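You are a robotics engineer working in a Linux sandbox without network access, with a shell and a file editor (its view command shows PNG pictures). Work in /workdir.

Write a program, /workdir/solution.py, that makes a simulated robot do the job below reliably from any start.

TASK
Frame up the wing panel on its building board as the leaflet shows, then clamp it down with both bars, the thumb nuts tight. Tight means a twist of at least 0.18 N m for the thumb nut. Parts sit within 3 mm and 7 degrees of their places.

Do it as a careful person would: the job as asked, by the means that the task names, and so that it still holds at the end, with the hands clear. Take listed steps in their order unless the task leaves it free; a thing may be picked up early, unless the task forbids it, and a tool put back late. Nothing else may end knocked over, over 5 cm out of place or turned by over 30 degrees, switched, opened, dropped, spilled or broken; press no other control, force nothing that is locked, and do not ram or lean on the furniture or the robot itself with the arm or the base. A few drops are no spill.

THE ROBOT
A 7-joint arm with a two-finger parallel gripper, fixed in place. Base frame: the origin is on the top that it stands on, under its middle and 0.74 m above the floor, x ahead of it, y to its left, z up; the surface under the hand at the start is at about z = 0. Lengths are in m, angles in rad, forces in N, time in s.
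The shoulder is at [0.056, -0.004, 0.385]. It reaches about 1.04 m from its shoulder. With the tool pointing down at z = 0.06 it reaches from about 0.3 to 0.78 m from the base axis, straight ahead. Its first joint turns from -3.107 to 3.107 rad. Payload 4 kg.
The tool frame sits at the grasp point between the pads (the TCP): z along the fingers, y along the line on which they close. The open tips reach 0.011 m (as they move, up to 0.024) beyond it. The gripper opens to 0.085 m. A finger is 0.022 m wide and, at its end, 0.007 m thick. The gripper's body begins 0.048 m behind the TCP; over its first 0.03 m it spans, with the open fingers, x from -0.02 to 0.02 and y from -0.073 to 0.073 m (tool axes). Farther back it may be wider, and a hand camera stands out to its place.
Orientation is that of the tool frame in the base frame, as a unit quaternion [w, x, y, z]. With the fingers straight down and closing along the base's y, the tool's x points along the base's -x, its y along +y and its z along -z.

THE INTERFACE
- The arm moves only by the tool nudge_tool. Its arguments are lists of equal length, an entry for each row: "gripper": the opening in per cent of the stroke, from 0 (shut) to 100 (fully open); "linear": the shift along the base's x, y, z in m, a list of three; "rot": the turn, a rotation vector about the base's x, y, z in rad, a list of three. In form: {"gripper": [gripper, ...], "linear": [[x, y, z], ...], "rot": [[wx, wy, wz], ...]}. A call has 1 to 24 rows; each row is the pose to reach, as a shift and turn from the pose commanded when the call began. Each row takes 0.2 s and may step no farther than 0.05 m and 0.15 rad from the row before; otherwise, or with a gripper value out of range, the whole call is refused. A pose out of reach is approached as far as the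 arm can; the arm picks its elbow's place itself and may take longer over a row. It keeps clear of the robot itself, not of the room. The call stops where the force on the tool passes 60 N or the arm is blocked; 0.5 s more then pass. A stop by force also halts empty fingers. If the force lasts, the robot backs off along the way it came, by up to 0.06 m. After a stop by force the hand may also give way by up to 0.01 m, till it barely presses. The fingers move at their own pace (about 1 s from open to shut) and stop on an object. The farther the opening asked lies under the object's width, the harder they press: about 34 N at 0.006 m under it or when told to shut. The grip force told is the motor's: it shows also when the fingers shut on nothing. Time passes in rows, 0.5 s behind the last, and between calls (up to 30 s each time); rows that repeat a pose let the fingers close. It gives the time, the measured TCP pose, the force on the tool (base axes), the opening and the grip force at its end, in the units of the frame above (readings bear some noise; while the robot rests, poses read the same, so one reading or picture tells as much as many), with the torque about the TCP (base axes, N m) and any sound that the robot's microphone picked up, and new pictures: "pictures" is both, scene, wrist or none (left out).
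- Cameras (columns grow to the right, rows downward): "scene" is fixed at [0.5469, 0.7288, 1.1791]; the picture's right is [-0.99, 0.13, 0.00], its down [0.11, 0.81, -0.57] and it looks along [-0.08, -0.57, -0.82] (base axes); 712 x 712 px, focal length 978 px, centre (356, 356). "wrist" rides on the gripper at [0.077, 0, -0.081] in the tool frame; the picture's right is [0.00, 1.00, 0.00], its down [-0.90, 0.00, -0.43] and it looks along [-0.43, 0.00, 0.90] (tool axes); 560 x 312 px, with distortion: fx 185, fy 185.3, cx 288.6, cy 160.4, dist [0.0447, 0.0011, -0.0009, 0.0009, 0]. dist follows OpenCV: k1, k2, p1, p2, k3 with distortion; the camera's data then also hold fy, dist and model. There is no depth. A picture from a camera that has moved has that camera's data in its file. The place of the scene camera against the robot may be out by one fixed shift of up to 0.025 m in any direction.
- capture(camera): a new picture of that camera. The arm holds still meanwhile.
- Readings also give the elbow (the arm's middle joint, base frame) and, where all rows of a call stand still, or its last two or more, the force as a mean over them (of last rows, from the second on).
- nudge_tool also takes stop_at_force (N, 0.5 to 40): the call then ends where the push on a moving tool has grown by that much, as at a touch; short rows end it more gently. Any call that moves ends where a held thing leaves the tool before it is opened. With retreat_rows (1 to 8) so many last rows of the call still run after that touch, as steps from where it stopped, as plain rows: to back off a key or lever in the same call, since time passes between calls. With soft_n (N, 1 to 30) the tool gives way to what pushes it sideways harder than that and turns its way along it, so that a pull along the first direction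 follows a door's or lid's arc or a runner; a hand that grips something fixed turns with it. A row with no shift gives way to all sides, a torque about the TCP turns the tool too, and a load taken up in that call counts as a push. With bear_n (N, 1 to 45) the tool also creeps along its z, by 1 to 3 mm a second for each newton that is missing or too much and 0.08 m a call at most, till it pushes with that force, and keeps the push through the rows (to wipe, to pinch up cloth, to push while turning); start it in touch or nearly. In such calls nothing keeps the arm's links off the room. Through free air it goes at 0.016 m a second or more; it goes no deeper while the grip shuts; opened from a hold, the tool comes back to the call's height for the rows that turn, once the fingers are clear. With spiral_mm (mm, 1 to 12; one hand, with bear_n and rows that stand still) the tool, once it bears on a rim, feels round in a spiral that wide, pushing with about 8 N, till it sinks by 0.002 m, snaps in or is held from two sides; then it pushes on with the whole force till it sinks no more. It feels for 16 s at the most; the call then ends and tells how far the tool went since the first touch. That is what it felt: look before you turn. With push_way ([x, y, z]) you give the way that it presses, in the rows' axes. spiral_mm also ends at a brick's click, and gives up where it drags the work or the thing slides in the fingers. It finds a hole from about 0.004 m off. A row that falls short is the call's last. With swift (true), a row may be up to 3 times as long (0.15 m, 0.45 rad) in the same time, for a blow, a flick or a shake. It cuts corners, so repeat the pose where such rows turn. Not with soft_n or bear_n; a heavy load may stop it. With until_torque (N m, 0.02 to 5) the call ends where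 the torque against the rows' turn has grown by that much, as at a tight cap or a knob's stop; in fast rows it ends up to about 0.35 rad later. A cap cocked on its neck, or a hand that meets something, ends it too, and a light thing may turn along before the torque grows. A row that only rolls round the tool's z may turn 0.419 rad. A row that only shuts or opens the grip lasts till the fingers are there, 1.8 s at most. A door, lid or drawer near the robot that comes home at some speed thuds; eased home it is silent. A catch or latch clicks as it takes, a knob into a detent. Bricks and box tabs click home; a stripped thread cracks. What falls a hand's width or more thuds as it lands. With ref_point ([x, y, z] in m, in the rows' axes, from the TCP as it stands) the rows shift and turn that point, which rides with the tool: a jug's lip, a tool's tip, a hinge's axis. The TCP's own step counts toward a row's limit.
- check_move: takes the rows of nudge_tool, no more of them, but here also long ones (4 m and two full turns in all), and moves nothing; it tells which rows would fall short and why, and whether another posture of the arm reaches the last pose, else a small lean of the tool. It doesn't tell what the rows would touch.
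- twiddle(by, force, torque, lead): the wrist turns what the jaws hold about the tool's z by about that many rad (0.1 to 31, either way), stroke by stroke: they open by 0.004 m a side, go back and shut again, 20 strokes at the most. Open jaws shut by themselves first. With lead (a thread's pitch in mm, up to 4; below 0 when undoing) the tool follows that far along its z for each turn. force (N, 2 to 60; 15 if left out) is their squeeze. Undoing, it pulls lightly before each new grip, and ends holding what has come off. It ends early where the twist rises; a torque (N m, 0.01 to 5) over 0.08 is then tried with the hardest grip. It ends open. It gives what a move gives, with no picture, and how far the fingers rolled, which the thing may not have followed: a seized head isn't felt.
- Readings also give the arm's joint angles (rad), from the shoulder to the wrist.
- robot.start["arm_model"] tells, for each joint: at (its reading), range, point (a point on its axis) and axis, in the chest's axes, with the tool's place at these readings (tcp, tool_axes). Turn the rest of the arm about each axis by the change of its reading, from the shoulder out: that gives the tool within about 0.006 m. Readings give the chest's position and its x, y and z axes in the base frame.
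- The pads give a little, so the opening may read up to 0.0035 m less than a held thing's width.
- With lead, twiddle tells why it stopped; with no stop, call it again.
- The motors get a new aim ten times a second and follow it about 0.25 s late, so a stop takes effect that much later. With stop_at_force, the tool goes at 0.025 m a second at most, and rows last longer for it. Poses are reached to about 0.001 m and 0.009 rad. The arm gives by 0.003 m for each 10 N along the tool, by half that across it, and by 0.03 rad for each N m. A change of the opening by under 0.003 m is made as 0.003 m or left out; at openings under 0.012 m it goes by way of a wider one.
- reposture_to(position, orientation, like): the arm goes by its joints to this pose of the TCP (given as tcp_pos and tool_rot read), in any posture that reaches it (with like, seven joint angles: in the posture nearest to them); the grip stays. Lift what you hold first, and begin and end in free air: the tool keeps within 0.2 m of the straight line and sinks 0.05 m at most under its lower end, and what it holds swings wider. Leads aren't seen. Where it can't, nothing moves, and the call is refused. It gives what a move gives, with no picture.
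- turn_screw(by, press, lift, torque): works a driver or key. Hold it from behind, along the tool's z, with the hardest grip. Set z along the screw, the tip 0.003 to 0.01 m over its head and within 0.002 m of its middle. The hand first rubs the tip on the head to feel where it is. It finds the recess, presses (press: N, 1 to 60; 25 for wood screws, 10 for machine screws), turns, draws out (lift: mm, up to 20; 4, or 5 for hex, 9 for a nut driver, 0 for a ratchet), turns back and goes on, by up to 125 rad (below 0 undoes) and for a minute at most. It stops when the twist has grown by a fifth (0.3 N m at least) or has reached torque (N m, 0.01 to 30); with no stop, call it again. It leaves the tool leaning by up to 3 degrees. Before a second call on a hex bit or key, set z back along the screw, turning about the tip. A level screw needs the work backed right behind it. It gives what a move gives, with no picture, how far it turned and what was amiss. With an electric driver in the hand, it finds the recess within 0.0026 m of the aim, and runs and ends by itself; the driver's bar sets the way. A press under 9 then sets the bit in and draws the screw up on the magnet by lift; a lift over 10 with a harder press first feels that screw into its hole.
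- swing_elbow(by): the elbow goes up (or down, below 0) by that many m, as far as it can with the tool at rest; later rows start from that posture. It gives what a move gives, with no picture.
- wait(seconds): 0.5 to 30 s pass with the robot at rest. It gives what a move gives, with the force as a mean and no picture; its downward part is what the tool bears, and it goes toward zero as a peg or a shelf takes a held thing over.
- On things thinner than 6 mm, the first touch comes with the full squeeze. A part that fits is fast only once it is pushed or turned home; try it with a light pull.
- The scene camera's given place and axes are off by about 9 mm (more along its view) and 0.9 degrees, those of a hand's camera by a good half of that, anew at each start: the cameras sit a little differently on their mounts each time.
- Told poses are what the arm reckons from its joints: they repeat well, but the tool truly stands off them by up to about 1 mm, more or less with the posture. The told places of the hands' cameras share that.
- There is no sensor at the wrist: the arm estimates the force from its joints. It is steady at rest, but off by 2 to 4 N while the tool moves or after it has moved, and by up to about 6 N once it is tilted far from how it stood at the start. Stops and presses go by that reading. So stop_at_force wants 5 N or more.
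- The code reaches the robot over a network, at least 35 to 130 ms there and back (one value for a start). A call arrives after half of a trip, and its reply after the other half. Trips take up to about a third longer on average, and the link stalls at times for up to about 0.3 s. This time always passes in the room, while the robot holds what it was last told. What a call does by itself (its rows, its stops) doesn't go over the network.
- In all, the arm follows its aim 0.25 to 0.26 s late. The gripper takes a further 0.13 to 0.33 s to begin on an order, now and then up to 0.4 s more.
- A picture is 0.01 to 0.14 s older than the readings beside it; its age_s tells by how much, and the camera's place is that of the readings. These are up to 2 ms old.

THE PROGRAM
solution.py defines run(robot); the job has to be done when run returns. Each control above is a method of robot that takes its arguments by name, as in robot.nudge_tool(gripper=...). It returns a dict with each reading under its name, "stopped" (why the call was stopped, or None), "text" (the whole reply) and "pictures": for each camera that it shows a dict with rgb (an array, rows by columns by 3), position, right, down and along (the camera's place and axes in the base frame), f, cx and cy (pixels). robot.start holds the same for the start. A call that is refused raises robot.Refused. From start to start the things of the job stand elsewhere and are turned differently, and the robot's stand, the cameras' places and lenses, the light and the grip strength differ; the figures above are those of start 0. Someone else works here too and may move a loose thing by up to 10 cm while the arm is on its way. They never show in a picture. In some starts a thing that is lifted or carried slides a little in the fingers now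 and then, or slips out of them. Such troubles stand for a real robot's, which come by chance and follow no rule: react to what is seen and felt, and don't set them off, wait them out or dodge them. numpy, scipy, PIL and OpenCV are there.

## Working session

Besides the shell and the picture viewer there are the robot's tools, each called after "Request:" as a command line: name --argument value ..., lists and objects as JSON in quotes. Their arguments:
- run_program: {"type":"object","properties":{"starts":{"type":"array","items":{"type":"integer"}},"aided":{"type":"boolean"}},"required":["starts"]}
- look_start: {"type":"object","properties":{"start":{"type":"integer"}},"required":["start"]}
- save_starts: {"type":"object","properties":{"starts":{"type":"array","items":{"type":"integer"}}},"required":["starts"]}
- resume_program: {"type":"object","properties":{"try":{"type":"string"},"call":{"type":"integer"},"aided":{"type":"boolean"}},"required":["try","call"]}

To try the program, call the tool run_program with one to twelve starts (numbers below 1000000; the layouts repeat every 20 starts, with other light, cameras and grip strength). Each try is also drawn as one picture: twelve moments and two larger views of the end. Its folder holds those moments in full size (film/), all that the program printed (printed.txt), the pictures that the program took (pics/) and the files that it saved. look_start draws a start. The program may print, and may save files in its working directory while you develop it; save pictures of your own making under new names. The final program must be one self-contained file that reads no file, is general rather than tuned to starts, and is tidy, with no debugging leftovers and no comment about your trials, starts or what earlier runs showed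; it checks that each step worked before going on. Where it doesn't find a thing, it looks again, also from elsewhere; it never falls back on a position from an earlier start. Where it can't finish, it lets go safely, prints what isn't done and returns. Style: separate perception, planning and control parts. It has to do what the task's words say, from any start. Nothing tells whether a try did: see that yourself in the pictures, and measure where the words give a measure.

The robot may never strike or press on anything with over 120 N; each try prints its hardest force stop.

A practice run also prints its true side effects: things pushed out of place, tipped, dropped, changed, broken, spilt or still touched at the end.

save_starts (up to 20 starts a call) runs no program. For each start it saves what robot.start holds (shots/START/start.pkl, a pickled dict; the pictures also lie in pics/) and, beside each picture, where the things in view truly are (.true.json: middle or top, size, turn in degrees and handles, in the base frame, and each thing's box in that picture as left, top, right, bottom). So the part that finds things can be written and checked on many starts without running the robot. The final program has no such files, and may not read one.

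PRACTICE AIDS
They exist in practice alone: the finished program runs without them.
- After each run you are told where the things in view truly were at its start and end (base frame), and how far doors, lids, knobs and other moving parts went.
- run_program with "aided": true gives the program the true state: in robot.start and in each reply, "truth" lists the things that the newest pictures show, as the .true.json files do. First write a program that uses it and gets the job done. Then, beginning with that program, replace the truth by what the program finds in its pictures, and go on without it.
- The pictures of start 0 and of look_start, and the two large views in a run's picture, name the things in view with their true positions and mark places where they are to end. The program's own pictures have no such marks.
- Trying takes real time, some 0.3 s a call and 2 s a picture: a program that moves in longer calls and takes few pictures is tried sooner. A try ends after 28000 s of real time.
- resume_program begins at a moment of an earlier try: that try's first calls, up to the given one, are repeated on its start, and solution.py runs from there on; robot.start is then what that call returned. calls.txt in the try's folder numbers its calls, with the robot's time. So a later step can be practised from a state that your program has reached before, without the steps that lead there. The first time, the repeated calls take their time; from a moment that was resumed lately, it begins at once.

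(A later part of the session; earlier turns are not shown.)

```bash
cd /workdir; cat src/c_perception.py
```

```text
# ======================================================================================
# Perception
# ======================================================================================

# A picture from the hand, with the tool's told pose, the joint angles and the opening beside it.
Shot = namedtuple("Shot", "picture tool joints opening")


def told_camera(picture):
    return pose_from_axes(picture["position"], [picture[key] for key in ("right", "down", "along")])


def project(picture, camera, points):
    """The pixels of points, and which of them are within the picture."""
    local = (points - camera[:3, 3]) @ camera[:3, :3]
    x, y = np.moveaxis(local[..., :2] / np.maximum(local[..., 2:], 1e-3), -1, 0)
    k1, k2, p1, p2, k3 = picture.get("dist", np.zeros(5))
    r2 = np.minimum(x * x + y * y, 9.0)
    radial = 1 + r2 * (k1 + r2 * (k2 + r2 * k3))
    column = picture["cx"] + picture["f"] * (x * radial + 2 * p1 * x * y + p2 * (r2 + 2 * x * x))
    row = picture["cy"] + picture.get("fy", picture["f"]) * (
        y * radial + p1 * (r2 + 2 * y * y) + 2 * p2 * x * y)
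    height, width = picture["rgb"].shape[:2]
    within = (local[..., 2] > 0.02) & (column > 3) & (column < width - 4)
    return np.stack([column, row], axis=-1), within & (row > 3) & (row < height - 4)


def sample(image, pixels):
    return ndimage.map_coordinates(image, [pixels[..., 1], pixels[..., 0]], order=1, mode="nearest")


def ground_grid(middle, half_size, step):
    xs, ys = (centre + np.arange(-half, half, step) for centre, half in zip(middle, half_size))
    return np.stack(np.broadcast_arrays(xs[None, :], ys[:, None], 0.0), axis=-1)


def rectify(image, pixels):
    return cv2.remap(image, pixels.astype(np.float32), None, cv2.INTER_LINEAR)


def peaks(profiles, offsets):
    """The place and height of each profile's top, and whether that lies clear of the ends."""
    rows = np.arange(len(profiles))
    best = profiles.argmax(axis=1)
    inner = np.clip(best, 1, len(offsets) - 2)
    before, top, after = (profiles[rows, inner + k] for k in (-1, 0, 1))
    shift = np.clip(0.5 * (before - after) / (before - 2 * top + after - 1e-12), -1, 1)
    return offsets[inner] + shift * (offsets[1] - offsets[0]), top, best == inner


def jacobian(function):
    """The derivative of a function of a small twist."""
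    here = function(np.zeros(6))
    return np.stack([(function(1e-6 * axis) - here) / 1e-6 for axis in np.eye(6)], axis=-1)


def robust_step(slopes, misses, scale, noise, prior_miss, prior_spread):
    """The step that best removes the misses, with outliers discounted, and its information."""
    step = np.zeros(slopes.shape[1])
    for _ in range(8):
        weights = 1 / (1 + ((misses - slopes @ step) / scale) ** 2) ** 2 / noise ** 2
        information = slopes.T @ (slopes * weights[:, None]) + np.diag(prior_spread ** -2.0)
        step = np.linalg.solve(information,
                               slopes.T @ (weights * misses) + prior_miss / prior_spread ** 2)
    return step, information


class Plan:
    """Finds the building board in a picture by what is printed on it."""

    Sighting = namedtuple("Sighting", "camera information matches")
    STEP = 3 * MM

    def __init__(self):
        marks = [(x, y, 1, 0, width) for x, width in RIB_LINES for y in range(-47, 48, 4)
                 if all(abs(y - line) > 4 for line, _ in SPAN_LINES)]
        marks += [(x, y, 0, 1, width) for y, width in SPAN_LINES for x in range(-183, 152, 4)
                  if abs(x - RIB_STATIONS).min() > 5 and min(abs(x - s) for s in POST_STATIONS) > 8]
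        marks = np.array(marks, float)
        self.points = np.insert(marks[:, :2], 2, BOARD_TOP, axis=1) * MM
        self.across = np.insert(marks[:, 2:4], 2, 0, axis=1)
        self.half_widths = marks[:, 4] * MM / 2
        self.template, self.template_corner = self._draw()

    def _draw(self):
        """The board from above, as warmth and lightness."""
        corner = np.array([BOARD_X[0], BOARD_Y[0]]) - 9
        image = np.zeros((BOARD_Y[1] + 9 - corner[1], BOARD_X[1] + 9 - corner[0], 2), np.float32)

        def fill(xs, ys, look):
            (left, top), (right, bottom) = np.round(np.c_[xs, ys] - corner).astype(int)
            image[top:bottom, left:right] = look

        image[:] = -0.05, 0.55
        fill(BOARD_X, BOARD_Y, (0.45, 0.55))
        inset = np.array([BOARD_RIM, -BOARD_RIM])
        fill(BOARD_X + inset, BOARD_Y + inset, (0, 1))
        for y, width in SPAN_LINES:
            fill((-197, 157), (y - width / 2, y + width / 2), (-0.13, 0.85))
        for x, width in RIB_LINES:
            fill((x - width / 2, x + width / 2), (-51, 51), (0.4 if x < -130 else -0.3, 0.45))
        for block in JIG_BLOCKS:
            low, high = block.corners.min(axis=0) / MM, block.corners.max(axis=0) / MM
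            fill((low[0], high[0]), (low[1], high[1]), (-0.35, 0.6))
        shrink = MM / self.STEP
        small = cv2.resize(image, None, fx=shrink, fy=shrink, interpolation=cv2.INTER_AREA)
        return self._sharpened(small), (corner + 0.5 / shrink) * MM

    @staticmethod
    def _sharpened(image):
        band = cv2.GaussianBlur(image, (0, 0), 1.0) - cv2.GaussianBlur(image, (0, 0), 5.0)
        return band * np.float32([1, 0.25])

    def _guesses(self, picture, camera, middle, radius, yaws, lifts):
        """The best matching camera poses, for a board turned by any of the yaws."""
        rgb = cv2.GaussianBlur(picture["rgb"].astype(np.float32), (0, 0), 0.8)
        light = rgb.mean(axis=2)
        looks = np.dstack([(rgb[..., 0] - rgb[..., 2]) / (rgb[..., 0] + rgb[..., 2] + 40),
                           light / np.percentile(light, 98)]).astype(np.float32)
        grid = ground_grid((0, 0), (radius + 0.23, radius + 0.11), self.STEP) + BOARD_TOP * MM * Z
        guesses = []
        for yaw, lift in itertools.product(yaws, lifts):
            frame = pose((*middle, lift), yaw * Z)
            pixels, _ = project(picture, inv(frame) @ camera, grid)
            scores = cv2.matchTemplate(self._sharpened(rectify(looks, pixels)), self.template,
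                                       cv2.TM_CCORR)
            _, score, _, (column, row) = cv2.minMaxLoc(scores)
            board = frame @ pose((*(grid[row, column, :2] - self.template_corner), 0))
            guesses.append((score, inv(board) @ camera))
        return [guess for _, guess in sorted(guesses, key=lambda entry: -entry[0])[:4]]

    def _measure(self, picture, camera, reach):
        """Which marks are seen, where, and the picture's direction across each."""
        red = picture["rgb"][..., 0] / np.float32(255)
        along = np.cross(self.across, Z)
        pixels, within = project(picture, camera, self.points)
        zoom = norm(project(picture, camera, self.points + MM * self.across)[0] - pixels, axis=1)
        offsets = np.linspace(-reach, reach, 41)

        def shade(place):
            line = self.points[:, None] + self.across[:, None] * (place[:, None] + offsets)[..., None]
            return sum(sample(red, project(picture, camera, line + k * MM * along[:, None])[0])
                       for k in (-1.2, 0, 1.2)) / 3

        margin = np.maximum(0.6, 0.8 / np.maximum(zoom, 0.2)) * MM
        sides = np.array([shade(side * (self.half_widths + margin))
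                          - shade(side * (self.half_widths - margin)) for side in (1, -1)])
        depth = ndimage.gaussian_filter1d(sides.sum(axis=0), 0.4 * MM / np.ptp(offsets[:2]), axis=1)
        place, _, clear = peaks(depth, offsets)
        weak, strong = np.sort(sides[:, np.arange(len(depth)), depth.argmax(axis=1)], axis=0)
        seen = within & clear & (zoom > 0.4) & (weak > 0.03) & (weak > 0.55 * strong)
        found = (self.points + self.across * place[:, None])[seen]
        pixels = project(picture, camera, found)[0]
        tangents = unit(project(picture, camera, found + MM * along[seen])[0] - pixels)
        return seen, pixels, tangents[:, ::-1] * (1, -1)

    def refine(self, picture, camera, reaches=(7, 4, 2, 1.5, 1.5)):
        """The camera's pose that puts the plan's lines on the picture's, or None."""
        for reach in reaches:
            seen, pixels, normals = self._measure(picture, camera, reach * MM)
            if seen.sum() < 60:
                return None

            def places(twist):
                shown = project(picture, camera @ twisted(twist), self.points[seen])[0]
                return ((shown - pixels) * normals).sum(axis=1)

            slopes, misses = jacobian(places), -places(np.zeros(6))
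            step, information = robust_step(slopes, misses, 0.4 * reach, 0.4, np.zeros(6),
                                            np.full(6, 0.03))
            camera = camera @ twisted(step)
        good = np.abs(misses - slopes @ step) < 0.4
        if min((good & (self.across[seen, axis] > 0)).sum() for axis in (0, 1)) < 35:
            return None
        return self.Sighting(camera, information, good.sum())

    def search(self, picture, camera, middle, radius, yaws, lifts=(0,)):
        """The best sighting of a board within a radius of the middle, or None."""
        sightings = [self.refine(picture, guess)
                     for guess in self._guesses(picture, camera, middle, radius, yaws, lifts)]
        return max(filter(None, sightings), key=lambda sighting: sighting.matches, default=None)

    @staticmethod
    def paper_colour(sightings):
        """The colour of bare paper in pairs of a shot and a sighting."""
        spots = np.array([(x, y, BOARD_TOP) for x in RIB_STATIONS[:-1] + 19
                          for y in (-40, -11, 14, 40) if x not in POST_STATIONS]) * MM
        colours = []
        for shot, seen in sightings:
            pixels, within = project(shot.picture, seen.camera, spots)
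            columns, rows = pixels[within].round().astype(int).T
            colours.extend(shot.picture["rgb"][rows, columns].astype(float))
        colours = np.array([colour for colour in colours if colour.min() > 0.75 * colour.max() > 60])
        unclipped = colours[colours.max(axis=1) < 250]
        colours = unclipped if len(unclipped) >= 8 else colours
        return np.median(colours / colours[:, 1:2], axis=0) * np.median(colours[:, 1])


class Calibration:
    """Where the board stands, how the hand's camera sits, and how far the joints read off."""

    # Spreads of the camera's mount, of the board's pose and of the joints' offsets.
    SPREAD = np.r_[[0.007] * 3, [0.01] * 3, 0.03, 0.03, 0.0005, 0.0003, 0.0003, 0.05, [0.0015] * 7]
    SIGHTING_FLOOR = np.diag(np.r_[[0.0001] * 3, [0.0003] * 3] ** 2)

    def __init__(self, chain, board):
        self.chain, self.board = chain, board
        self.mount, self.offsets = np.eye(4), np.zeros(7)
        self.white = np.full(3, 255.0)

    def from_told(self, joints):
        """Takes told poses at about these joint angles to the board frame."""
        tool, slopes = self.chain.forward(joints)
        error = slopes @ self.offsets
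        return inv(self.board) @ pose(tool[:3, 3] + error[:3], error[3:]) @ pose(-tool[:3, 3])

    def camera(self, shot):
        return self.from_told(shot.joints) @ told_camera(shot.picture) @ self.mount

    def fit(self, sightings):
        """Fits itself to pairs of a wrist shot and a sighting; gives each pair's miss."""
        level = pose((*self.board[:2, 3], 0), heading_of(self.board[:3, 0]) * Z)
        weights = [np.linalg.cholesky(inv(inv(seen.information) + self.SIGHTING_FLOOR)).T
                   for _, seen in sightings]

        def misses(scaled):
            values = scaled * self.SPREAD
            self.mount, self.offsets = twisted(values[:6]), values[12:]
            self.board = level @ twisted(values[6:12])
            return [twist_of(inv(seen.camera) @ self.camera(shot)) for shot, seen in sightings]

        def residuals(scaled):
            return np.concatenate([w @ miss for w, miss in zip(weights, misses(scaled))] + [scaled])

        best = least_squares(residuals, np.zeros(len(self.SPREAD))).x
        best = least_squares(residuals, best, loss="soft_l1", f_scale=2.0).x
        return norm(np.array(misses(best))[:, :3], axis=1)


class View:
    """A calibrated picture, with the paints that make the parts stand out from their ground."""

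    def __init__(self, shot, calibration):
        self.picture, self.camera = shot.picture, calibration.camera(shot)
        self.eye = self.camera[:3, 3]
        self.tool = calibration.from_told(shot.joints) @ shot.tool
        self.rgb = cv2.GaussianBlur(shot.picture["rgb"].astype(np.float32), (0, 0), 0.5)
        self.rgb /= calibration.white
        red, green, blue = np.moveaxis(self.rgb, -1, 0)
        rival = np.maximum(red, blue)
        self.paints = {"warm": (red - blue) / (red + blue + 0.4),
                       "green": 1.5 * (green - rival) / (green + rival + 0.4)}
        hand = finger_prisms(round(shot.opening, 3)) + finger_prisms(0) * (shot.opening < 5 * MM)
        self.hand = Solids(placed(hand, self.tool))
        self.hand_mask = self.mask(placed(hand, self.tool), 2)

    def project(self, points):
        return project(self.picture, self.camera, points)

    def without(self, image, solids):
        """An image of this view, blank (NaN) where it shows the hand or the solids."""
        return np.where(self.hand_mask | self.mask(solids, 2), np.float32(np.nan), image)

    def mask(self, solids, grow):
        """The pixels that placed prisms cover, widened by some pixels."""
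        covered = np.zeros(self.rgb.shape[:2], np.uint8)
        shares = np.linspace(0, 1, 9)[:, None, None]
        for prism, at in solids:
            starts, ends = (apply(at, [edge[k] for edge in prism.edges]) for k in (0, 1))
            points = starts + shares * (ends - starts)
            ahead = (points - self.eye) @ self.camera[:3, 2] > 0.01
            pixels = np.clip(self.project(points)[0], -2000, 2000).round().astype(np.int32)
            pieces = [pixels[k:k + 2][ahead[k:k + 2]] for k in range(8)]
            if np.ptp(prism.corners, axis=0).max() < 0.15:
                pieces = [pixels[ahead]]
            for piece in pieces:
                if len(piece) > 2:
                    cv2.fillConvexPoly(covered, cv2.convexHull(piece), 1)
        return cv2.dilate(covered, np.ones((2 * grow + 1,) * 2, np.uint8)) > 0


class Surroundings:
    """What may hide a part in a picture, or stand behind it in the same paint."""

    def __init__(self, parts, paint):
        self.alike = Solids(BROWN_PATCHES + solids_of(p for p in parts if p.kind.paint == paint))
        self.hiding = Solids(BOARD + solids_of(parts))


class Outline:
    """The points of a part's silhouette that a view shows against a plain ground."""

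    LEAST_CONTRAST = 0.035

    def __init__(self, view, part, surroundings):
        kind, self.view, self.paint = part.kind, view, view.paints[part.kind.paint]
        rays = kind.points - apply(inv(part.pose), view.eye)
        rim = ((kind.faces * rays).sum(axis=1) < 0) != ((kind.other_faces * rays).sum(axis=1) < 0)
< truncated lines 299-352 >
...(part.kind.prisms, part.pose) < 20 * MM


def fit_part(guess, views, others, spread, reaches=(6, 4, 2.5, 2.5), axes=np.eye(3)):
    """Moves a guessed part onto its edges in the views, by about the spread.

    The spread's shifts and turns go by the given axes in the part's frame. The fit's support is the
    share of the outline that the views bear out.
    """
    surroundings = Surroundings(others, guess.kind.paint)
    spread, basis = np.r_[spread, [0.4] * len(views)], np.kron(np.eye(2), axes)
    at, swell = guess.pose, np.zeros(len(views))
    for reach in reaches:
        outlines = [Outline(view, Part(guess.kind, at), surroundings) for view in views]
        places, shown, slopes = map(np.concatenate, zip(*(o.measure(at, reach) for o in outlines)))
        which = np.repeat(np.eye(len(views)), [len(o.points) for o in outlines], axis=0)
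        slopes, misses = np.hstack([slopes @ basis, which]), places - which @ swell
        step, _ = robust_step(slopes[shown], misses[shown], 0.45 * reach, 0.8,
                              np.r_[twist_of(inv(at) @ guess.pose) @ basis, -swell], spread)
        at, swell = at @ twisted(basis @ step[:6]), swell + step[6:]
    good = shown & (np.abs(misses - slopes @ step) < 0.9)
    return Fit(Part(guess.kind, at), good.sum() / max(len(good), 1), good.sum())


def aligned(kind, middle, axis):
    """The pose of a part with its long axis in a direction, and with no roll about that."""
    return (pose(middle, (heading_of(axis) - heading_of(kind.axis)) * Z)
            @ pose(turn=np.arcsin(axis[2]) * np.cross(kind.axis, Z)))


def steady_fit(guess, level, views, others):
    """The best fit of a part that lies steady on a level top, about where the guess does."""
    kind, fits = guess.kind, []
    spread = [3 * MM, 3 * MM, 0.3 * MM, 0.01 * DEG, 0.01 * DEG, 2 * DEG]
    for rest, way in itertools.product(kind.rests(), (1, -1)):
        at = raised(aligned(kind, guess.middle * FLAT, way * guess.axis * FLAT) @ rest, level)
        fit = fit_part(Part(kind, at), views, others, spread, axes=rest[:3, :3].T)
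        fits.append((worth_of(fit) + 0.025 * way, fit))
    return max(fits, key=lambda pair: pair[0])[1]


def rest_fit(guess, views, others, play):
    """Fits a part that lies within some play of a guess, and as squarely as the views allow."""
    kind, at = guess.kind, guess.pose
    spread = np.r_[[play] * 3, [play / max(kind.length / 2, 0.04)] * 3]
    spread[3 + kind.along] = 3 * DEG
    fits = [fit_part(guess, views, others, spread)]
    for axis in (kind.along, kind.across):
        lean = wrapped(4 * np.arctan2(at[2, (axis + 1) % 3], at[2, (axis + 2) % 3])) / 4
        if abs(lean) > 15 * DEG or abs(at[2, axis]) > 0.9:
            break
        at = at @ pose(turn=-lean * np.eye(3)[axis])
        spread[3 + axis] = 0.01 * DEG
        fits.append(fit_part(Part(kind, at), views, others, spread))
    return max(zip(fits, (0, 0.12, 0.17)), key=lambda pair: pair[0].support + pair[1])[0]


def best_views(part, views, count):
    """The views that show the most of a part, and show it largest."""
    points = apply(part.pose, part.kind.points[::3])

    def worth(view):
        pixels, within = view.project(points)
        columns, rows = pixels[within].astype(int).T
        return (~view.hand_mask[rows, columns] / norm(points[within] - view.eye, axis=1) ** 2).sum()

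    return sorted(views, key=worth, reverse=True)[:count]


def lay_flat(views, images, grid):
    """Each view's image on a level grid of points; blank (NaN) where it has no steep look at them."""
    coarse, flats = grid[::4, ::4], []
    for view, image in zip(views, images):
        pixels, within = view.project(coarse)
        pixels[~within | (unit(view.eye - coarse)[..., 2] < 0.55)] = np.nan
        pixels = cv2.warpAffine(np.float32(pixels), np.diag([4.0, 4, 0])[:2], grid.shape[1::-1],
                                borderValue=(np.nan,) * 2)
        flats.append(np.where(np.isnan(pixels[..., 0]), np.nan, rectify(image, pixels)))
    return np.array(flats)


def consensus(flats, share):
    """The value that all but a share of the flats reach; blank where under two have one."""
    count = np.isfinite(flats).sum(axis=0)
    level = np.take_along_axis(np.sort(flats, axis=0), np.int32(count * share)[None], axis=0)[0]
    return np.where(count >= 2, level, np.nan)


def painted(views, paint, known, grid, heights):
    """How strongly most views show a paint on a grid at each height; blank (NaN) where hidden."""
    images = [view.without(view.paints[paint], BROWN_PATCHES + solids_of(known)) for view in views]
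    return np.array([consensus(lay_flat(views, images, grid + height * Z), 0.25)
                     for height in heights])


Blob = namedtuple("Blob", "middle axis length width")


def find_blobs(views, paint, middle, half_size):
    """Level patches of a paint, at the heights where parts are laid out."""
    step, heights = 1.5 * MM, np.arange(6, 27, 4) * MM
    grid, blobs = ground_grid(middle, half_size, step), []
    for height, level in zip(heights, painted(views, paint, [], grid, heights)):
        for least in (0.035, 0.07, 0.14):
            contours, _ = cv2.findContours(np.uint8(level > least), cv2.RETR_EXTERNAL,
                                           cv2.CHAIN_APPROX_NONE)
            for centre, sides, angle in map(cv2.minAreaRect, contours):
                blobs.append(Blob(grid[0, 0] + (*np.multiply(centre, step), height),
                                  direction((angle + 90 * (sides[1] > sides[0])) * DEG),
                                  (max(sides) + 1) * step, (min(sides) + 1) * step))
    return [blob for blob in blobs if blob.length > 0.015]


class Streaks:
    """Finds straight runs of a kind's paint and length, even if they slope or are partly hidden."""

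    CELL, STEP = np.array([2, 2, 4]) * MM, 3 * MM

    def __init__(self, kind, views, known, middle, half_size):
        self.kind, grid = kind, ground_grid(middle, half_size, self.CELL[0])
        self.corner = grid[0, 0] + self.CELL[2] / 2 * Z
        paint = painted(views, kind.paint, known, grid, self.corner[2] + self.CELL[2] * np.arange(15))
        size = int((max(kind.width, kind.height) + 16 * MM) / self.CELL[0])
        narrow = np.minimum(ndimage.white_tophat(np.fmax(paint, 0), (1, size, size)), 0.12)
        blur = (kind.width + kind.height) / 12 / self.CELL[0]
        self.evidence = ndimage.gaussian_filter(narrow - 0.012 * np.isfinite(paint), (0.6, blur, blur))
        self.axes = np.array([unit(direction(yaw) + rise * MM / max(kind.length, 0.1) * Z)
                              for yaw in np.arange(0, np.pi, 5 * MM / kind.length)
                              for rise in range(-48, 49, 8)])

    def through(self, seed):
        """The best run through a point: its mean evidence, and the blob that it makes."""
        count = int(self.kind.length / self.STEP)
        reach = np.arange(-count, count + 1) * self.STEP
        cells = (seed - self.corner + self.axes[:, None] * reach[:, None]) / self.CELL
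        sums = ndimage.map_coordinates(self.evidence, cells.T[::-1], order=1, mode="grid-constant",
                                       cval=0).cumsum(axis=0)
        runs = sums[count:] - sums[:-count]
        first, way = np.unravel_index(runs.argmax(), runs.shape)
        middle = seed + (reach[first] + (count + 1) * self.STEP / 2) * self.axes[way]
        return runs.max() / count, Blob(middle, self.axes[way], self.kind.length, self.kind.width)

    def near(self, spot):
        """The runs, with the plainest and the nearest to a spot first."""
        def nearness(points):
            return np.exp(-norm((points - spot) * FLAT, axis=-1) / 0.25)

        tops = self.evidence == np.maximum(ndimage.maximum_filter(self.evidence, (5, 7, 7)), 0.01)
        seeds = self.corner + np.argwhere(tops)[:, ::-1] * self.CELL
        seeds, runs = seeds[np.argsort(-self.evidence[tops] * nearness(seeds))], []
        while len(seeds) and len(runs) < 40:
            score, blob = self.through(seeds[0])
            runs.append((score * nearness(blob.middle), blob))
            offsets = (seeds - blob.middle) * FLAT
            seeds = seeds[(norm(np.cross(offsets, unit(blob.axis * FLAT)), axis=1) > 12 * MM)
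                          | (norm(offsets, axis=1) > blob.length / 2 + 12 * MM)]
        return [blob for _, blob in sorted(runs, key=lambda run: -run[0])]


def has_colour(kind, blob, views):
    """Whether a blob's hue, between yellow (0) and red (1), is that of a kind."""
    points = blob.middle + np.linspace(-0.4, 0.4, 25)[:, None] * blob.length * blob.axis
    colours = [np.zeros((1, 3))]
    for view in views:
        pixels, within = view.project(points)
        columns, rows = pixels[within & (unit(view.eye - points)[:, 2] > 0.8)].round().astype(int).T
        colours.append(view.rgb[rows, columns][view.paints["warm"][rows, columns] > 0.1])
    red, green, blue = np.concatenate(colours).sum(axis=0)
    return kind.redness[0] < (red - green) / (red - blue + 1e-9) < kind.redness[1]


def best_guess(kind, middle, axis, views, others, rolls=ROLLS, sway=SWAY):
    """The best fit of a part at any of the rolls, along an axis or (if clearly better) against it."""
    spread = [6 * MM] * 3 + [sway, sway, 4 * DEG]
    guesses, fits = [], []
    for roll, way in itertools.product(rolls, (1, -1)):
        guess = aligned(kind, middle, way * axis) @ pose(turn=roll * kind.axis)
        if not any(np.allclose(guess, old @ twin) for old in guesses for twin in kind.symmetries):
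            guesses.append(guess)
            fit = fit_part(Part(kind, guess), views, others, spread)
            fits.append((worth_of(fit) + 0.06 * way + 0.03 * (roll == 0), fit))
    return max(fits, key=lambda pair: pair[0])[1]


def fit_blob(kind, blob, likely_axis, views, others, **freedom):
    """The best fit of a part to a blob, in the views that show it best."""
    axis = blob.axis * (1 if blob.axis @ likely_axis > 0 else -1)
    nearest = best_views(Part(kind, aligned(kind, blob.middle, axis)), views, 7)
    return best_guess(kind, blob.middle, axis, nearest, others, **freedom)


def slid_fit(fit, views, others):
    """A long part's fit, moved along itself if that clearly suits its ends better."""
    kind = fit.part.kind
    rivals = [rest_fit(Part(kind, fit.part.pose @ pose(slide * MM * kind.axis)), views, others, 3 * MM)
              for slide in both_ways(*range(10, 61, 10))]
    return max([fit, *rivals], key=lambda rival: (
        rival.matches * (2 - 1 / max(rival.support, 0.1)) + 12 * (rival is fit)))


def refit(part, views, others, ground):
    """Fits a part about where it was thought to be, even if it has rolled over or slid there."""
    kind, fit = part.kind, rest_fit(part, views, others, 3 * MM)
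    if kind.is_long and not is_over_board(fit.part.middle):
        fit = slid_fit(fit, views, others)
    upright = fit.part.stance is kind.upright
    if fit.support < 0.8 or not upright:
        rivals = [best_guess(kind, fit.part.middle + 7 * MM * way, fit.part.axis, views, others)
                  for way in (0, fit.part.axis, -fit.part.axis, Z)]
        rival = rest_fit(max(rivals, key=worth_of).part, views, others, 2 * MM)
        fit = rival if worth_of(rival) > worth_of(fit) + 0.1 * upright else fit
    level = ground.top_at(fit.part.middle)
    if fit.part.bottom < level + 2.5 * MM and abs(fit.part.axis[2]) * kind.length < 3 * MM:
        rival = steady_fit(fit.part, level, views, others)
        fit = rival if worth_of(rival) > worth_of(fit) - 0.12 else fit
    at = max((fit.part.pose @ twin for twin in kind.symmetries), key=lambda at: round(at[2, 2]))
    return fit._replace(part=Part(kind, at))


def identify(blobs, kind, views, known):
    """The upright parts of a kind that the blobs turn out to be."""
    fits, tried = [], []
    for blob in sorted(blobs, key=lambda blob: abs(blob.length - kind.length - 3 * MM)):
        sure = [fit.part for fit in fits if fit.support > 0.8]
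        if (abs(blob.length - kind.length) < 9 * MM + 0.01 * kind.length
                and -5 * MM < blob.width - kind.width < 13 * MM
                and sum(norm((blob.middle - other)[:2]) < 9 * MM for other in tried) < 5
                and not any(part.covers(blob.middle) for part in known + sure)
                and has_colour(kind, blob, views)):
            tried.append(blob.middle)
            fit = fit_blob(kind, blob, kind.axis, views, known + sure, rolls=[0], sway=2 * DEG)
            if fit.support > 0.55 and fit.matches > 30 and is_possible(fit.part, known):
                fits.append(fit)
    distinct = []
    for fit in sorted(fits, key=lambda fit: -fit.support):
        if not any(other.covers(fit.part.middle) for other in distinct):
            distinct.append(fit.part)
    return distinct


def find_kit(views, middle, half_size):
    """The parts that the views show laid out in an area."""
    kinds = sorted(dict.fromkeys(seat.kind for seat in SEATS), key=lambda kind: -kind.length)
    found = []
    for paint in ("green", "warm"):
        blobs = find_blobs(views, paint, middle, half_size)
        for kind in kinds:
            found += identify(blobs, kind, views, found) if kind.paint == paint else []
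    return found


def find_strays(lost, views, known, middle, half_size):
    """Parts like a lost one that the views show in an area, however they lie."""
    kind = lost.kind
    blobs = Streaks(kind, views, known, middle, half_size).near(lost.middle)
    for blob in itertools.islice((blob for blob in blobs if has_colour(kind, blob, views)), 8):
        fit = fit_blob(kind, blob, lost.axis, views, known)
        if fit.support > 0.45 and fit.matches > 20 and is_possible(fit.part, known):
            yield fit.part


def find_leaflet(views, beyond):
    """The near corner of the leaflet's stand: the line of its foot and its end; or None.

    Its footprint is where no view shows the table's own tint.
    """
    grid = ground_grid((0.25, beyond + 0.045), (0.25, 0.045), 2 * MM)[::-1]
    images = [view.without(cv2.blur(view.paints["warm"], (3, 3)), []) for view in views]
    tint = np.fmin.reduce(lay_flat(views, images, grid))
    votes = np.nan_to_num(np.sign(tint - np.nanpercentile(tint, 30) - 0.03), nan=0.02)
    sums = votes.cumsum(axis=0).cumsum(axis=1)
    x, y, _ = grid[np.unravel_index(sums.argmax(), sums.shape)]
    return (y, x) if sums.max() > 200 else None


def is_bare(views, spot, half_size):
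    """Whether the views show plain table, and nothing else, around a spot's frame."""
    grid = apply(spot, ground_grid((0, 0), np.add(half_size, 5 * MM), 2 * MM))
    images = [view.without(np.log(view.rgb[..., 2] + 0.05), []) for view in views]
    steps = np.hypot(*np.gradient(lay_flat(views, images, grid), axis=(1, 2)))
    steps = consensus(steps, 0.5)[1:-5, 1:-5]
    return np.isnan(steps).mean() < 0.05 and not (steps > 0.07).any()
```

```bash
cd /workdir; sed -n 296,356p src/c_perception.py; cat src/e_control.py src/f_lookout.py
```

```text
        kind, self.view, self.paint = part.kind, view, view.paints[part.kind.paint]
        rays = kind.points - apply(inv(part.pose), view.eye)
        rim = ((kind.faces * rays).sum(axis=1) < 0) != ((kind.other_faces * rays).sum(axis=1) < 0)
        outward = unit(np.cross(rays, kind.tangents))
        outward *= np.sign((outward * (kind.faces + kind.other_faces)).sum(axis=1))[:, None]
        rim &= view.project(apply(part.pose, kind.points))[1]
        points, outward = kind.points[rim], outward[rim]
        pixel = norm(rays[rim], axis=1, keepdims=True) / view.picture["f"]
        inner, outer = (apply(part.pose, points + k * pixel * outward) - view.eye for k in (-1, 2))
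        plain = np.isinf(Solids(part.solids).entry(view.eye, outer).min(axis=0))
        plain &= np.isinf(surroundings.alike.entry(view.eye, outer, 0.7 * MM).min(axis=0))
        for solids, ray in itertools.product((surroundings.hiding, view.hand), (inner, outer)):
            plain &= solids.entry(view.eye, ray, 0.5 * MM).min(axis=0) > 0.985
        self.points, self.outward = points[plain], outward[plain]
        self.tangents = kind.tangents[rim][plain]

    def measure(self, at, reach):
        """How many pixels out each edge lies, whether it shows, and its motion with the part."""
        here, along, out = (self.view.project(apply(at, self.points + 0.2 * MM * way))[0]
                            for way in (0, self.tangents, self.outward))
        normals = unit(along - here)[:, ::-1] * (1, -1)
        zoom = ((out - here) * normals).sum(axis=1, keepdims=True) / (0.2 * MM)
        normals *= np.sign(zoom)
        offsets = np.arange(-reach - 1, reach + 1.1, 0.5)
        profiles = sample(self.paint, here[:, None] + offsets[:, None] * normals[:, None])
        drops, offsets = profiles[:, :-4] - profiles[:, 4:], offsets[2:-2]
        places, contrast, clear = peaks(drops * (1 - 0.3 * (offsets / reach) ** 2), offsets)
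        for _ in range(2):
            places += self._off_middle(here + places[:, None] * normals, normals)
        slopes = np.abs(zoom) * np.hstack([self.outward, np.cross(self.points, self.outward)])
        return places, clear & (contrast > self.LEAST_CONTRAST), slopes

    def _off_middle(self, pixels, normals):
        """How far beyond each pixel the colour is halfway from the part's to the ground's."""
        line = pixels[:, None] + np.linspace(-1.5, 1.5, 5)[:, None] * normals[:, None]
        colours = np.stack([sample(self.view.rgb[..., k], line) for k in range(3)], axis=-1)
        change = colours[:, 0] - colours[:, -1]
        middle = colours[:, 1:-1].mean(axis=1) - colours[:, [0, -1]].mean(axis=1)
        return np.clip(3 * (middle * change).sum(axis=1) / (norm(change, axis=1) ** 2 + 0.003), -0.5, 0.5)


Fit = namedtuple("Fit", "part support matches")
# How a fallen part may lie: its rolls about its long axis, and how far it may be off level.
ROLLS, SWAY = np.array([0, 90, -90, 45, -45, 135, -135, 180]) * DEG, 12 * DEG


def worth_of(fit):
    """A fit's support, discounted if it rests on few points or is sunk in the ground."""
    sunk = -GROUND.gap(fit.part.kind.prisms, fit.part.pose) / MM
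    return fit.support * min(fit.matches / 25, 1) - 0.03 * max(sunk - 2, 0)


def is_possible(part, others):
    """Whether a part can lie so: neither within other things nor far from all of them."""
    things = Solids(TABLE + BOARD + solids_of(others))
    spine = apply(part.pose, np.linspace(*part.kind.ends, 20))
    return things.contain(spine, MM / 2).mean() < 0.5 and things.gap(part.kind.prisms, part.pose) < 20 * MM


def fit_part(guess, views, others, spread, reaches=(6, 4, 2.5, 2.5), axes=np.eye(3)):
    """Moves a guessed part onto its edges in the views, by about the spread.

# ======================================================================================
# Control
# ======================================================================================

class FellShort(Setback):
    """The arm did not get to its aim."""


class Arm:
    """Moves the hand through poses in the board frame."""

    ROW_SHIFT, ROW_TURN, CALL_ROWS = 0.04, 0.11, 18

    def __init__(self, robot):
        self.robot, self.reading = robot, robot.start
        self.chain = Chain(robot.start)
        self.calibration, self.space = Calibration(self.chain, pose()), None
        self.aim, self.opening = self.told, STROKE

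    @property
    def told(self):
        turn = Rotation.from_quat(np.roll(self.reading["tool_rot"], -1))
        return pose(self.reading["tcp_pos"], turn.as_rotvec())

    @property
    def joints(self):
        return np.array(self.reading["joint angles"])

    @property
    def tool(self):
        return self.calibration.from_told(self.joints) @ self.told

    @property
    def width(self):
        return self.reading["width"]

    @property
    def is_holding(self):
        return self.width > 0.3 * MM and self.reading["grasp_force"] >= 3

    def capture(self, camera):
        return self.robot.capture(camera=camera)["pictures"][camera]

    def shoot(self):
        return Shot(self.capture("wrist"), self.told, self.joints, self.width)

    def _take(self, reading, aim=None):
        """Takes in the reply to a move; gives False if the move was stopped."""
        self.reading, stopped = reading, reading["stopped"]
        self.aim = self.told if stopped or aim is None else aim
        if stopped and "left the tool" in stopped:
            raise Setback("the part slipped out of the fingers")
        return not stopped

    def _nudge(self, aims, **guards):
        reading = self.robot.nudge_tool(
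            gripper=[100 * self.opening / STROKE] * len(aims),
            linear=[(aim[:3, 3] - self.aim[:3, 3]).tolist() for aim in aims],
            rot=[turn_of(aim @ inv(self.aim)).tolist() for aim in aims], **guards)
        return self._take(reading, aims[-1])

    def follow(self, poses, step=ROW_SHIFT, settle=0, **guards):
        """Goes through the poses; gives False if one of the guards ended the move."""
        to_told = inv(self.calibration.from_told(self.joints))
        aims, last = [], self.aim
        for goal in (to_told @ tool for tool in poses):
            shift, turn = goal[:3, 3] - last[:3, 3], turn_of(goal @ inv(last))
            count = int(np.ceil(max(norm(shift) / step, norm(turn) / self.ROW_TURN) - 0.002))
            aims += [moved_to(pose(turn=share * turn) @ last, last[:3, 3] + share * shift)
                     for share in np.arange(1, count + 1) / count]
            last = aims[-1] if aims else last
        aims += [last] * settle
        for first in range(0, len(aims), self.CALL_ROWS):
            if not self._nudge(aims[first:first + self.CALL_ROWS], **guards):
                if guards:
                    return False
                raise Setback(f"the arm was stopped: {self.reading['stopped']}")
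            lag = twist_of(inv(self.aim) @ self.told)
            if norm(lag[:3]) > 0.012 or norm(lag[3:]) > 0.07:
                self.aim = self.told
                raise FellShort("the arm fell short of its aim")
        return True

    def rise_to(self, height, step=0.02):
        self.follow([raised(self.tool, max(height - self.tool[2, 3], 0))], step=step)

    def travel(self, goal, load=None):
        """Goes to a pose by way of the free air over the table."""
        def route():
            return self.space.route(self.tool, goal, self.opening, self.joints[-1], load)

        try:
            self.follow(route(), settle=1)
        except FellShort:
            self.go_to_hub()
            self.follow(route(), settle=1)

    def go_to_hub(self):
        """Rises, and goes by the joints to a pose high over the board with the elbow up."""
        with contextlib.suppress(FellShort):
            self.rise_to(0.3)
        goal = self.calibration.board @ self.space.hub(0.3)
        self._take(self.robot.reposture_to(
            position=goal[:3, 3].tolist(), like=self.chain.posture(goal).tolist(),
            orientation=np.roll(Rotation.from_matrix(goal[:3, :3]).as_quat(), 1).tolist()), goal)

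    def straighten(self):
        """Undoes a flipped wrist, and lifts an elbow that has sunk to one side."""
        if abs(self.joints[4]) > 2 and self.joints[5] < -0.5:
            self.go_to_hub()
        if abs(self.joints[2]) > 0.5:
            self._take(self.robot.swing_elbow(by=0.3), self.aim)

    def settle_at(self, goal):
        """Goes straight to a pose nearby and takes out what the readings show to be amiss."""
        for attempt in range(4):
            self.follow([goal], step=0.02, settle=1)
            shift = self.calibration.board[:3, :3] @ (goal - self.tool)[:3, 3]
            turn = turn_of(goal @ inv(self.tool))
            if np.abs(shift).max() < 0.6 * MM and np.abs(turn).max() < 0.005:
                return
            self.aim = self.told

    def touch(self, goal, force=9):
        """Creeps to a pose, or until it meets something; gives how far it stays off."""
        self.follow([goal], step=3 * MM, stop_at_force=force)
        return norm((self.tool - goal)[:3, 3])

    def set_opening(self, opening):
        self.opening = float(np.clip(opening, 0, STROKE))
        self._nudge([self.aim] * 2)

    def bottom_out(self, depth):
        """Goes on down by some depth, and leans lightly on what the fingertips meet."""
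        if not self.follow([raised(self.tool, -depth)], step=3 * MM, stop_at_force=6):
            self.follow([raised(self.tool, -3 * MM)], settle=1)

    def twiddle(self, **settings):
        """Turns what is between the fingers; gives how far, and whether that met the torque."""
        self._take(self.robot.twiddle(**settings))
        self.opening = round(self.width, 3)
        return self.reading["fingers rolled"], "torque" in (self.reading["stopped"] or "")

class Lookout:
    """Takes the camera round, and keeps track of where the parts are."""

    # Looks at the empty board: where along it, the camera's side, and its tilt to that side.
    BOARD_LOOKS = [(-0.1, 180, 0), (0.03, 180, -22), (0.03, 180, 22), (0.1, 135, 0), (0.1, 90, 0),
                   (0, 90, 20), (-0.1, 90, 0), (-0.1, 45, 0), (-0.03, 0, 22), (-0.03, 0, -15),
                   (0.1, 0, 0)]
    # Looks at the table all round the board: where, and the camera's side.
    TABLE_LOOKS = [(0.24, 0.05, 90), (0.33, 0.05, 90), (0.36, -0.03, 0), (0.44, 0.05, 90),
                   (0.44, 0.21, 90), (0.39, 0.32, 0), (0.33, 0.33, 90), (0.32, 0.21, 90),
                   (0.19, 0.21, 90), (0.05, 0.21, 90), (-0.09, 0.21, 90), (-0.22, 0.2, 90),
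                   (-0.34, 0.18, 90), (-0.34, 0.05, 90), (-0.24, 0.05, 90)]
    NEAR_SIDE_LOOKS = [(x, -0.08, 90) for x in (-0.5, -0.3, -0.1, 0.1, 0.3, 0.5)]
    TABLE_AREA, SEARCH_AREA = ((0.04, 0.14), (0.52, 0.3)), ((0, 0.07), (0.68, 0.37))
    # The room left to the leaflet until it has been seen: the line of its foot, and its end.
    LEAFLET_ROOM = 0.28, 0.27
    CONVINCING = 0.65

    def __init__(self, arm):
        self.arm, self.plan = arm, Plan()
        self.parts, self.table_views, self.latest_views = [], [], []

    def view(self):
        return View(self.arm.shoot(), self.arm.calibration)

    def others(self, part):
        return [other for other in self.parts if other is not part]

    def shots_of(self, looks):
        """A shot for each target, heading, tilt and distance that the arm can get to."""
        for target, heading, tilt, distance in looks:
            goal = self.arm.space.viewpoint(np.array(target), heading, np.array(tilt), distance)
            if goal is not None:
                self.arm.straighten()
                with contextlib.suppress(Setback):
                    self.arm.travel(goal)
                yield self.arm.shoot()

    def views_of(self, looks):
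        return [View(shot, self.arm.calibration) for shot in self.shots_of(looks)]

    @staticmethod
    def looks_down(spots, turn=0, distance=0.21):
        return [((x, y, 0), (side + turn) * DEG, 0 * Z, distance) for x, y, side in spots]

    def board_looks(self):
        return [((x, 0.01, 0), side * DEG, tilt * DEG * direction((side + 90) * DEG), 0.2)
                for x, side, tilt in self.BOARD_LOOKS]

    def nook_looks(self):
        """Looks at the table beyond the leaflet's end."""
        foot, end = self.arm.space.leaflet
        return [(end + x, foot + 0.08, side) for x, side in ((0.09, 90), (0.1, 0), (0.2, 45))]

    def find_board(self):
        """The board's rough pose in the base frame, from either camera."""
        arm, start, yaws = self.arm, self.arm.tool, np.arange(0, 360, 4) * DEG
        for rise, turn in ((0, 0), (0.08, 45), (0.12, -45)):
            with contextlib.suppress(Setback):
                arm.follow([raised(start, rise) @ pose(turn=turn * DEG * Z)])
            for picture in map(arm.capture, ("scene", "wrist")):
                if seen := self.plan.search(picture, told_camera(picture), (0.35, 0), 0.45, yaws):
                    board = told_camera(picture) @ inv(seen.camera)
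                    return pose((*board[:2, 3], 0), heading_of(board[:3, 0]) * Z)
        raise Trouble("the building board was not found")

    def calibrate(self):
        """Finds the board and the camera's true place; gives the shots that were taken."""
        arm, calibration = self.arm, self.arm.calibration
        calibration.board = self.find_board()
        arm.space = Workspace(arm.chain, calibration.board, self.LEAFLET_ROOM)
        shots, sightings = [], []
        for shot in self.shots_of([((0, 0, 0), 90 * DEG, 0 * Z, 0.33), *self.board_looks()]):
            shots.append(shot)
            sightings += self.sight_board(shot, 0.03 if sightings else 0.09)
            if sightings:
                calibration.fit(sightings)
                arm.space = Workspace(arm.chain, calibration.board, self.LEAFLET_ROOM)
        if len(sightings) < 6:
            raise Trouble("the building board was not seen well enough")
        for shot in self.shots_of(self.looks_down(self.TABLE_LOOKS)):
            shots.append(shot)
            sightings += self.sight_board(shot, 0.015)
        misses = calibration.fit(sightings)
        calibration.fit([pair for pair, miss in zip(sightings, misses) if miss < 3 * MM])
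        calibration.white = self.plan.paper_colour(sightings)
        return shots

    def sight_board(self, shot, radius):
        seen = self.plan.search(shot.picture, self.arm.calibration.camera(shot), (0, 0), radius,
                                np.array([-4, 0, 4]) * DEG, (-0.01, 0, 0.01))
        return [(shot, seen)] if seen else []

    def survey(self):
        """Finds the board, the leaflet and the parts."""
        arm = self.arm
        views = self.table_views = [View(shot, arm.calibration) for shot in self.calibrate()]
        leaflet = find_leaflet(views, self.LEAFLET_ROOM[0] - 0.03) or self.LEAFLET_ROOM
        arm.space = Workspace(arm.chain, arm.calibration.board, leaflet)
        self.parts = list(filter(self.is_on_table, find_kit(views, *self.TABLE_AREA)))
        if len(self.parts) < len(SEATS):
            views += self.views_of(self.looks_down(self.nook_looks()))
            self.parts = list(filter(self.is_on_table, find_kit(views, *self.TABLE_AREA)))
        for part in self.parts:
            part.pose = rest_fit(part, best_views(part, views, 9), self.others(part), 2 * MM).part.pose
        arm.space.plates, arm.space.rails = racks_under(self.parts)

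    def sightings(self, lost, known):
        """What looks like a lost part, other than the known ones: near its last place, then all over."""
        views, near = list(self.latest_views), lost.middle
        for radius in (0.05, 0.13):
            spots = [near + radius * direction(angle * DEG) for angle in (0, 90, 180, 270)]
            views += self.views_of(self.looks_down((x, y, 90) for x, y, _ in spots))
            yield from find_strays(lost, views, known, near[:2], (0.34, 0.26))
        for turn, distance in ((0, 0.21), (45, 0.26)):
            spots = self.nook_looks() + self.TABLE_LOOKS + self.NEAR_SIDE_LOOKS
            views += self.views_of(self.looks_down(spots, turn, distance))
            yield from find_strays(lost, views, known, *self.SEARCH_AREA)

    def search(self, lost, known):
        """Finds a part like a lost one that is not among the known ones."""
        for sighting in filter(self.is_on_table, self.sightings(lost, known)):
            if found := self.confirm(sighting, known):
                return found
        raise Trouble(f"no {lost.kind.name} was found")

    def confirm(self, guess, others, views=()):
        """Looks closely at where a part is thought to be; gives it as it is there, or None."""
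        self.latest_views = [*views, *self.inspect(guess)]
        fit = refit(guess, self.latest_views, others, self.arm.space.clutter(others).ground)
        return fit.part if worth_of(fit) > self.CONVINCING and is_possible(fit.part, others) else None

    def is_on_table(self, part):
        return self.arm.space.is_on_table(part.middle)

    def inspect(self, part):
        """Views of a part from both sides, at both ends if it is long."""
        kind = part.kind
        along = unit(part.axis * FLAT)
        along *= np.sign(along @ self.arm.tool[:3, 0]) or 1
        reach = kind.length / 2 - 0.02
        looks = [(reach, 1), (reach, -1), (-reach, -1), (-reach, 1)] if reach > 0.1 else [(0, 1), (0, -1)]
        return self.views_of((part.middle + shift * along + side * 0.09 * np.cross(Z, along),
                              heading_of(along), 0 * Z, 0.17) for shift, side in looks)

    def locate(self, part):
        """Finds out where a part is now, by looking where it should be, and then further afield.

        A part that the fingers keep missing is looked for afresh in any case.
        """
        others = self.others(part)
        found = self.confirm(part, others, [self.view()])
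        part.pose = (found if found and part.balks % 3 < 2 else self.search(part, others)).pose

    def clearings(self, part):
        """A few bare spots on the table where a part can be laid, as frames with x along it."""
        half_size = part.kind.length / 2 + 15 * MM, 35 * MM
        for looks in ([], self.NEAR_SIDE_LOOKS):
            self.table_views += self.views_of(self.looks_down(looks))
            spots = self.arm.space.clearings(part.kind, self.others(part))
            bare = (spot for spot in spots if is_bare(self.table_views, spot, half_size))
            if found := list(itertools.islice(bare, 4)):
                return found
        raise Trouble(f"there is no room to lay the {part.kind.name} down")
```

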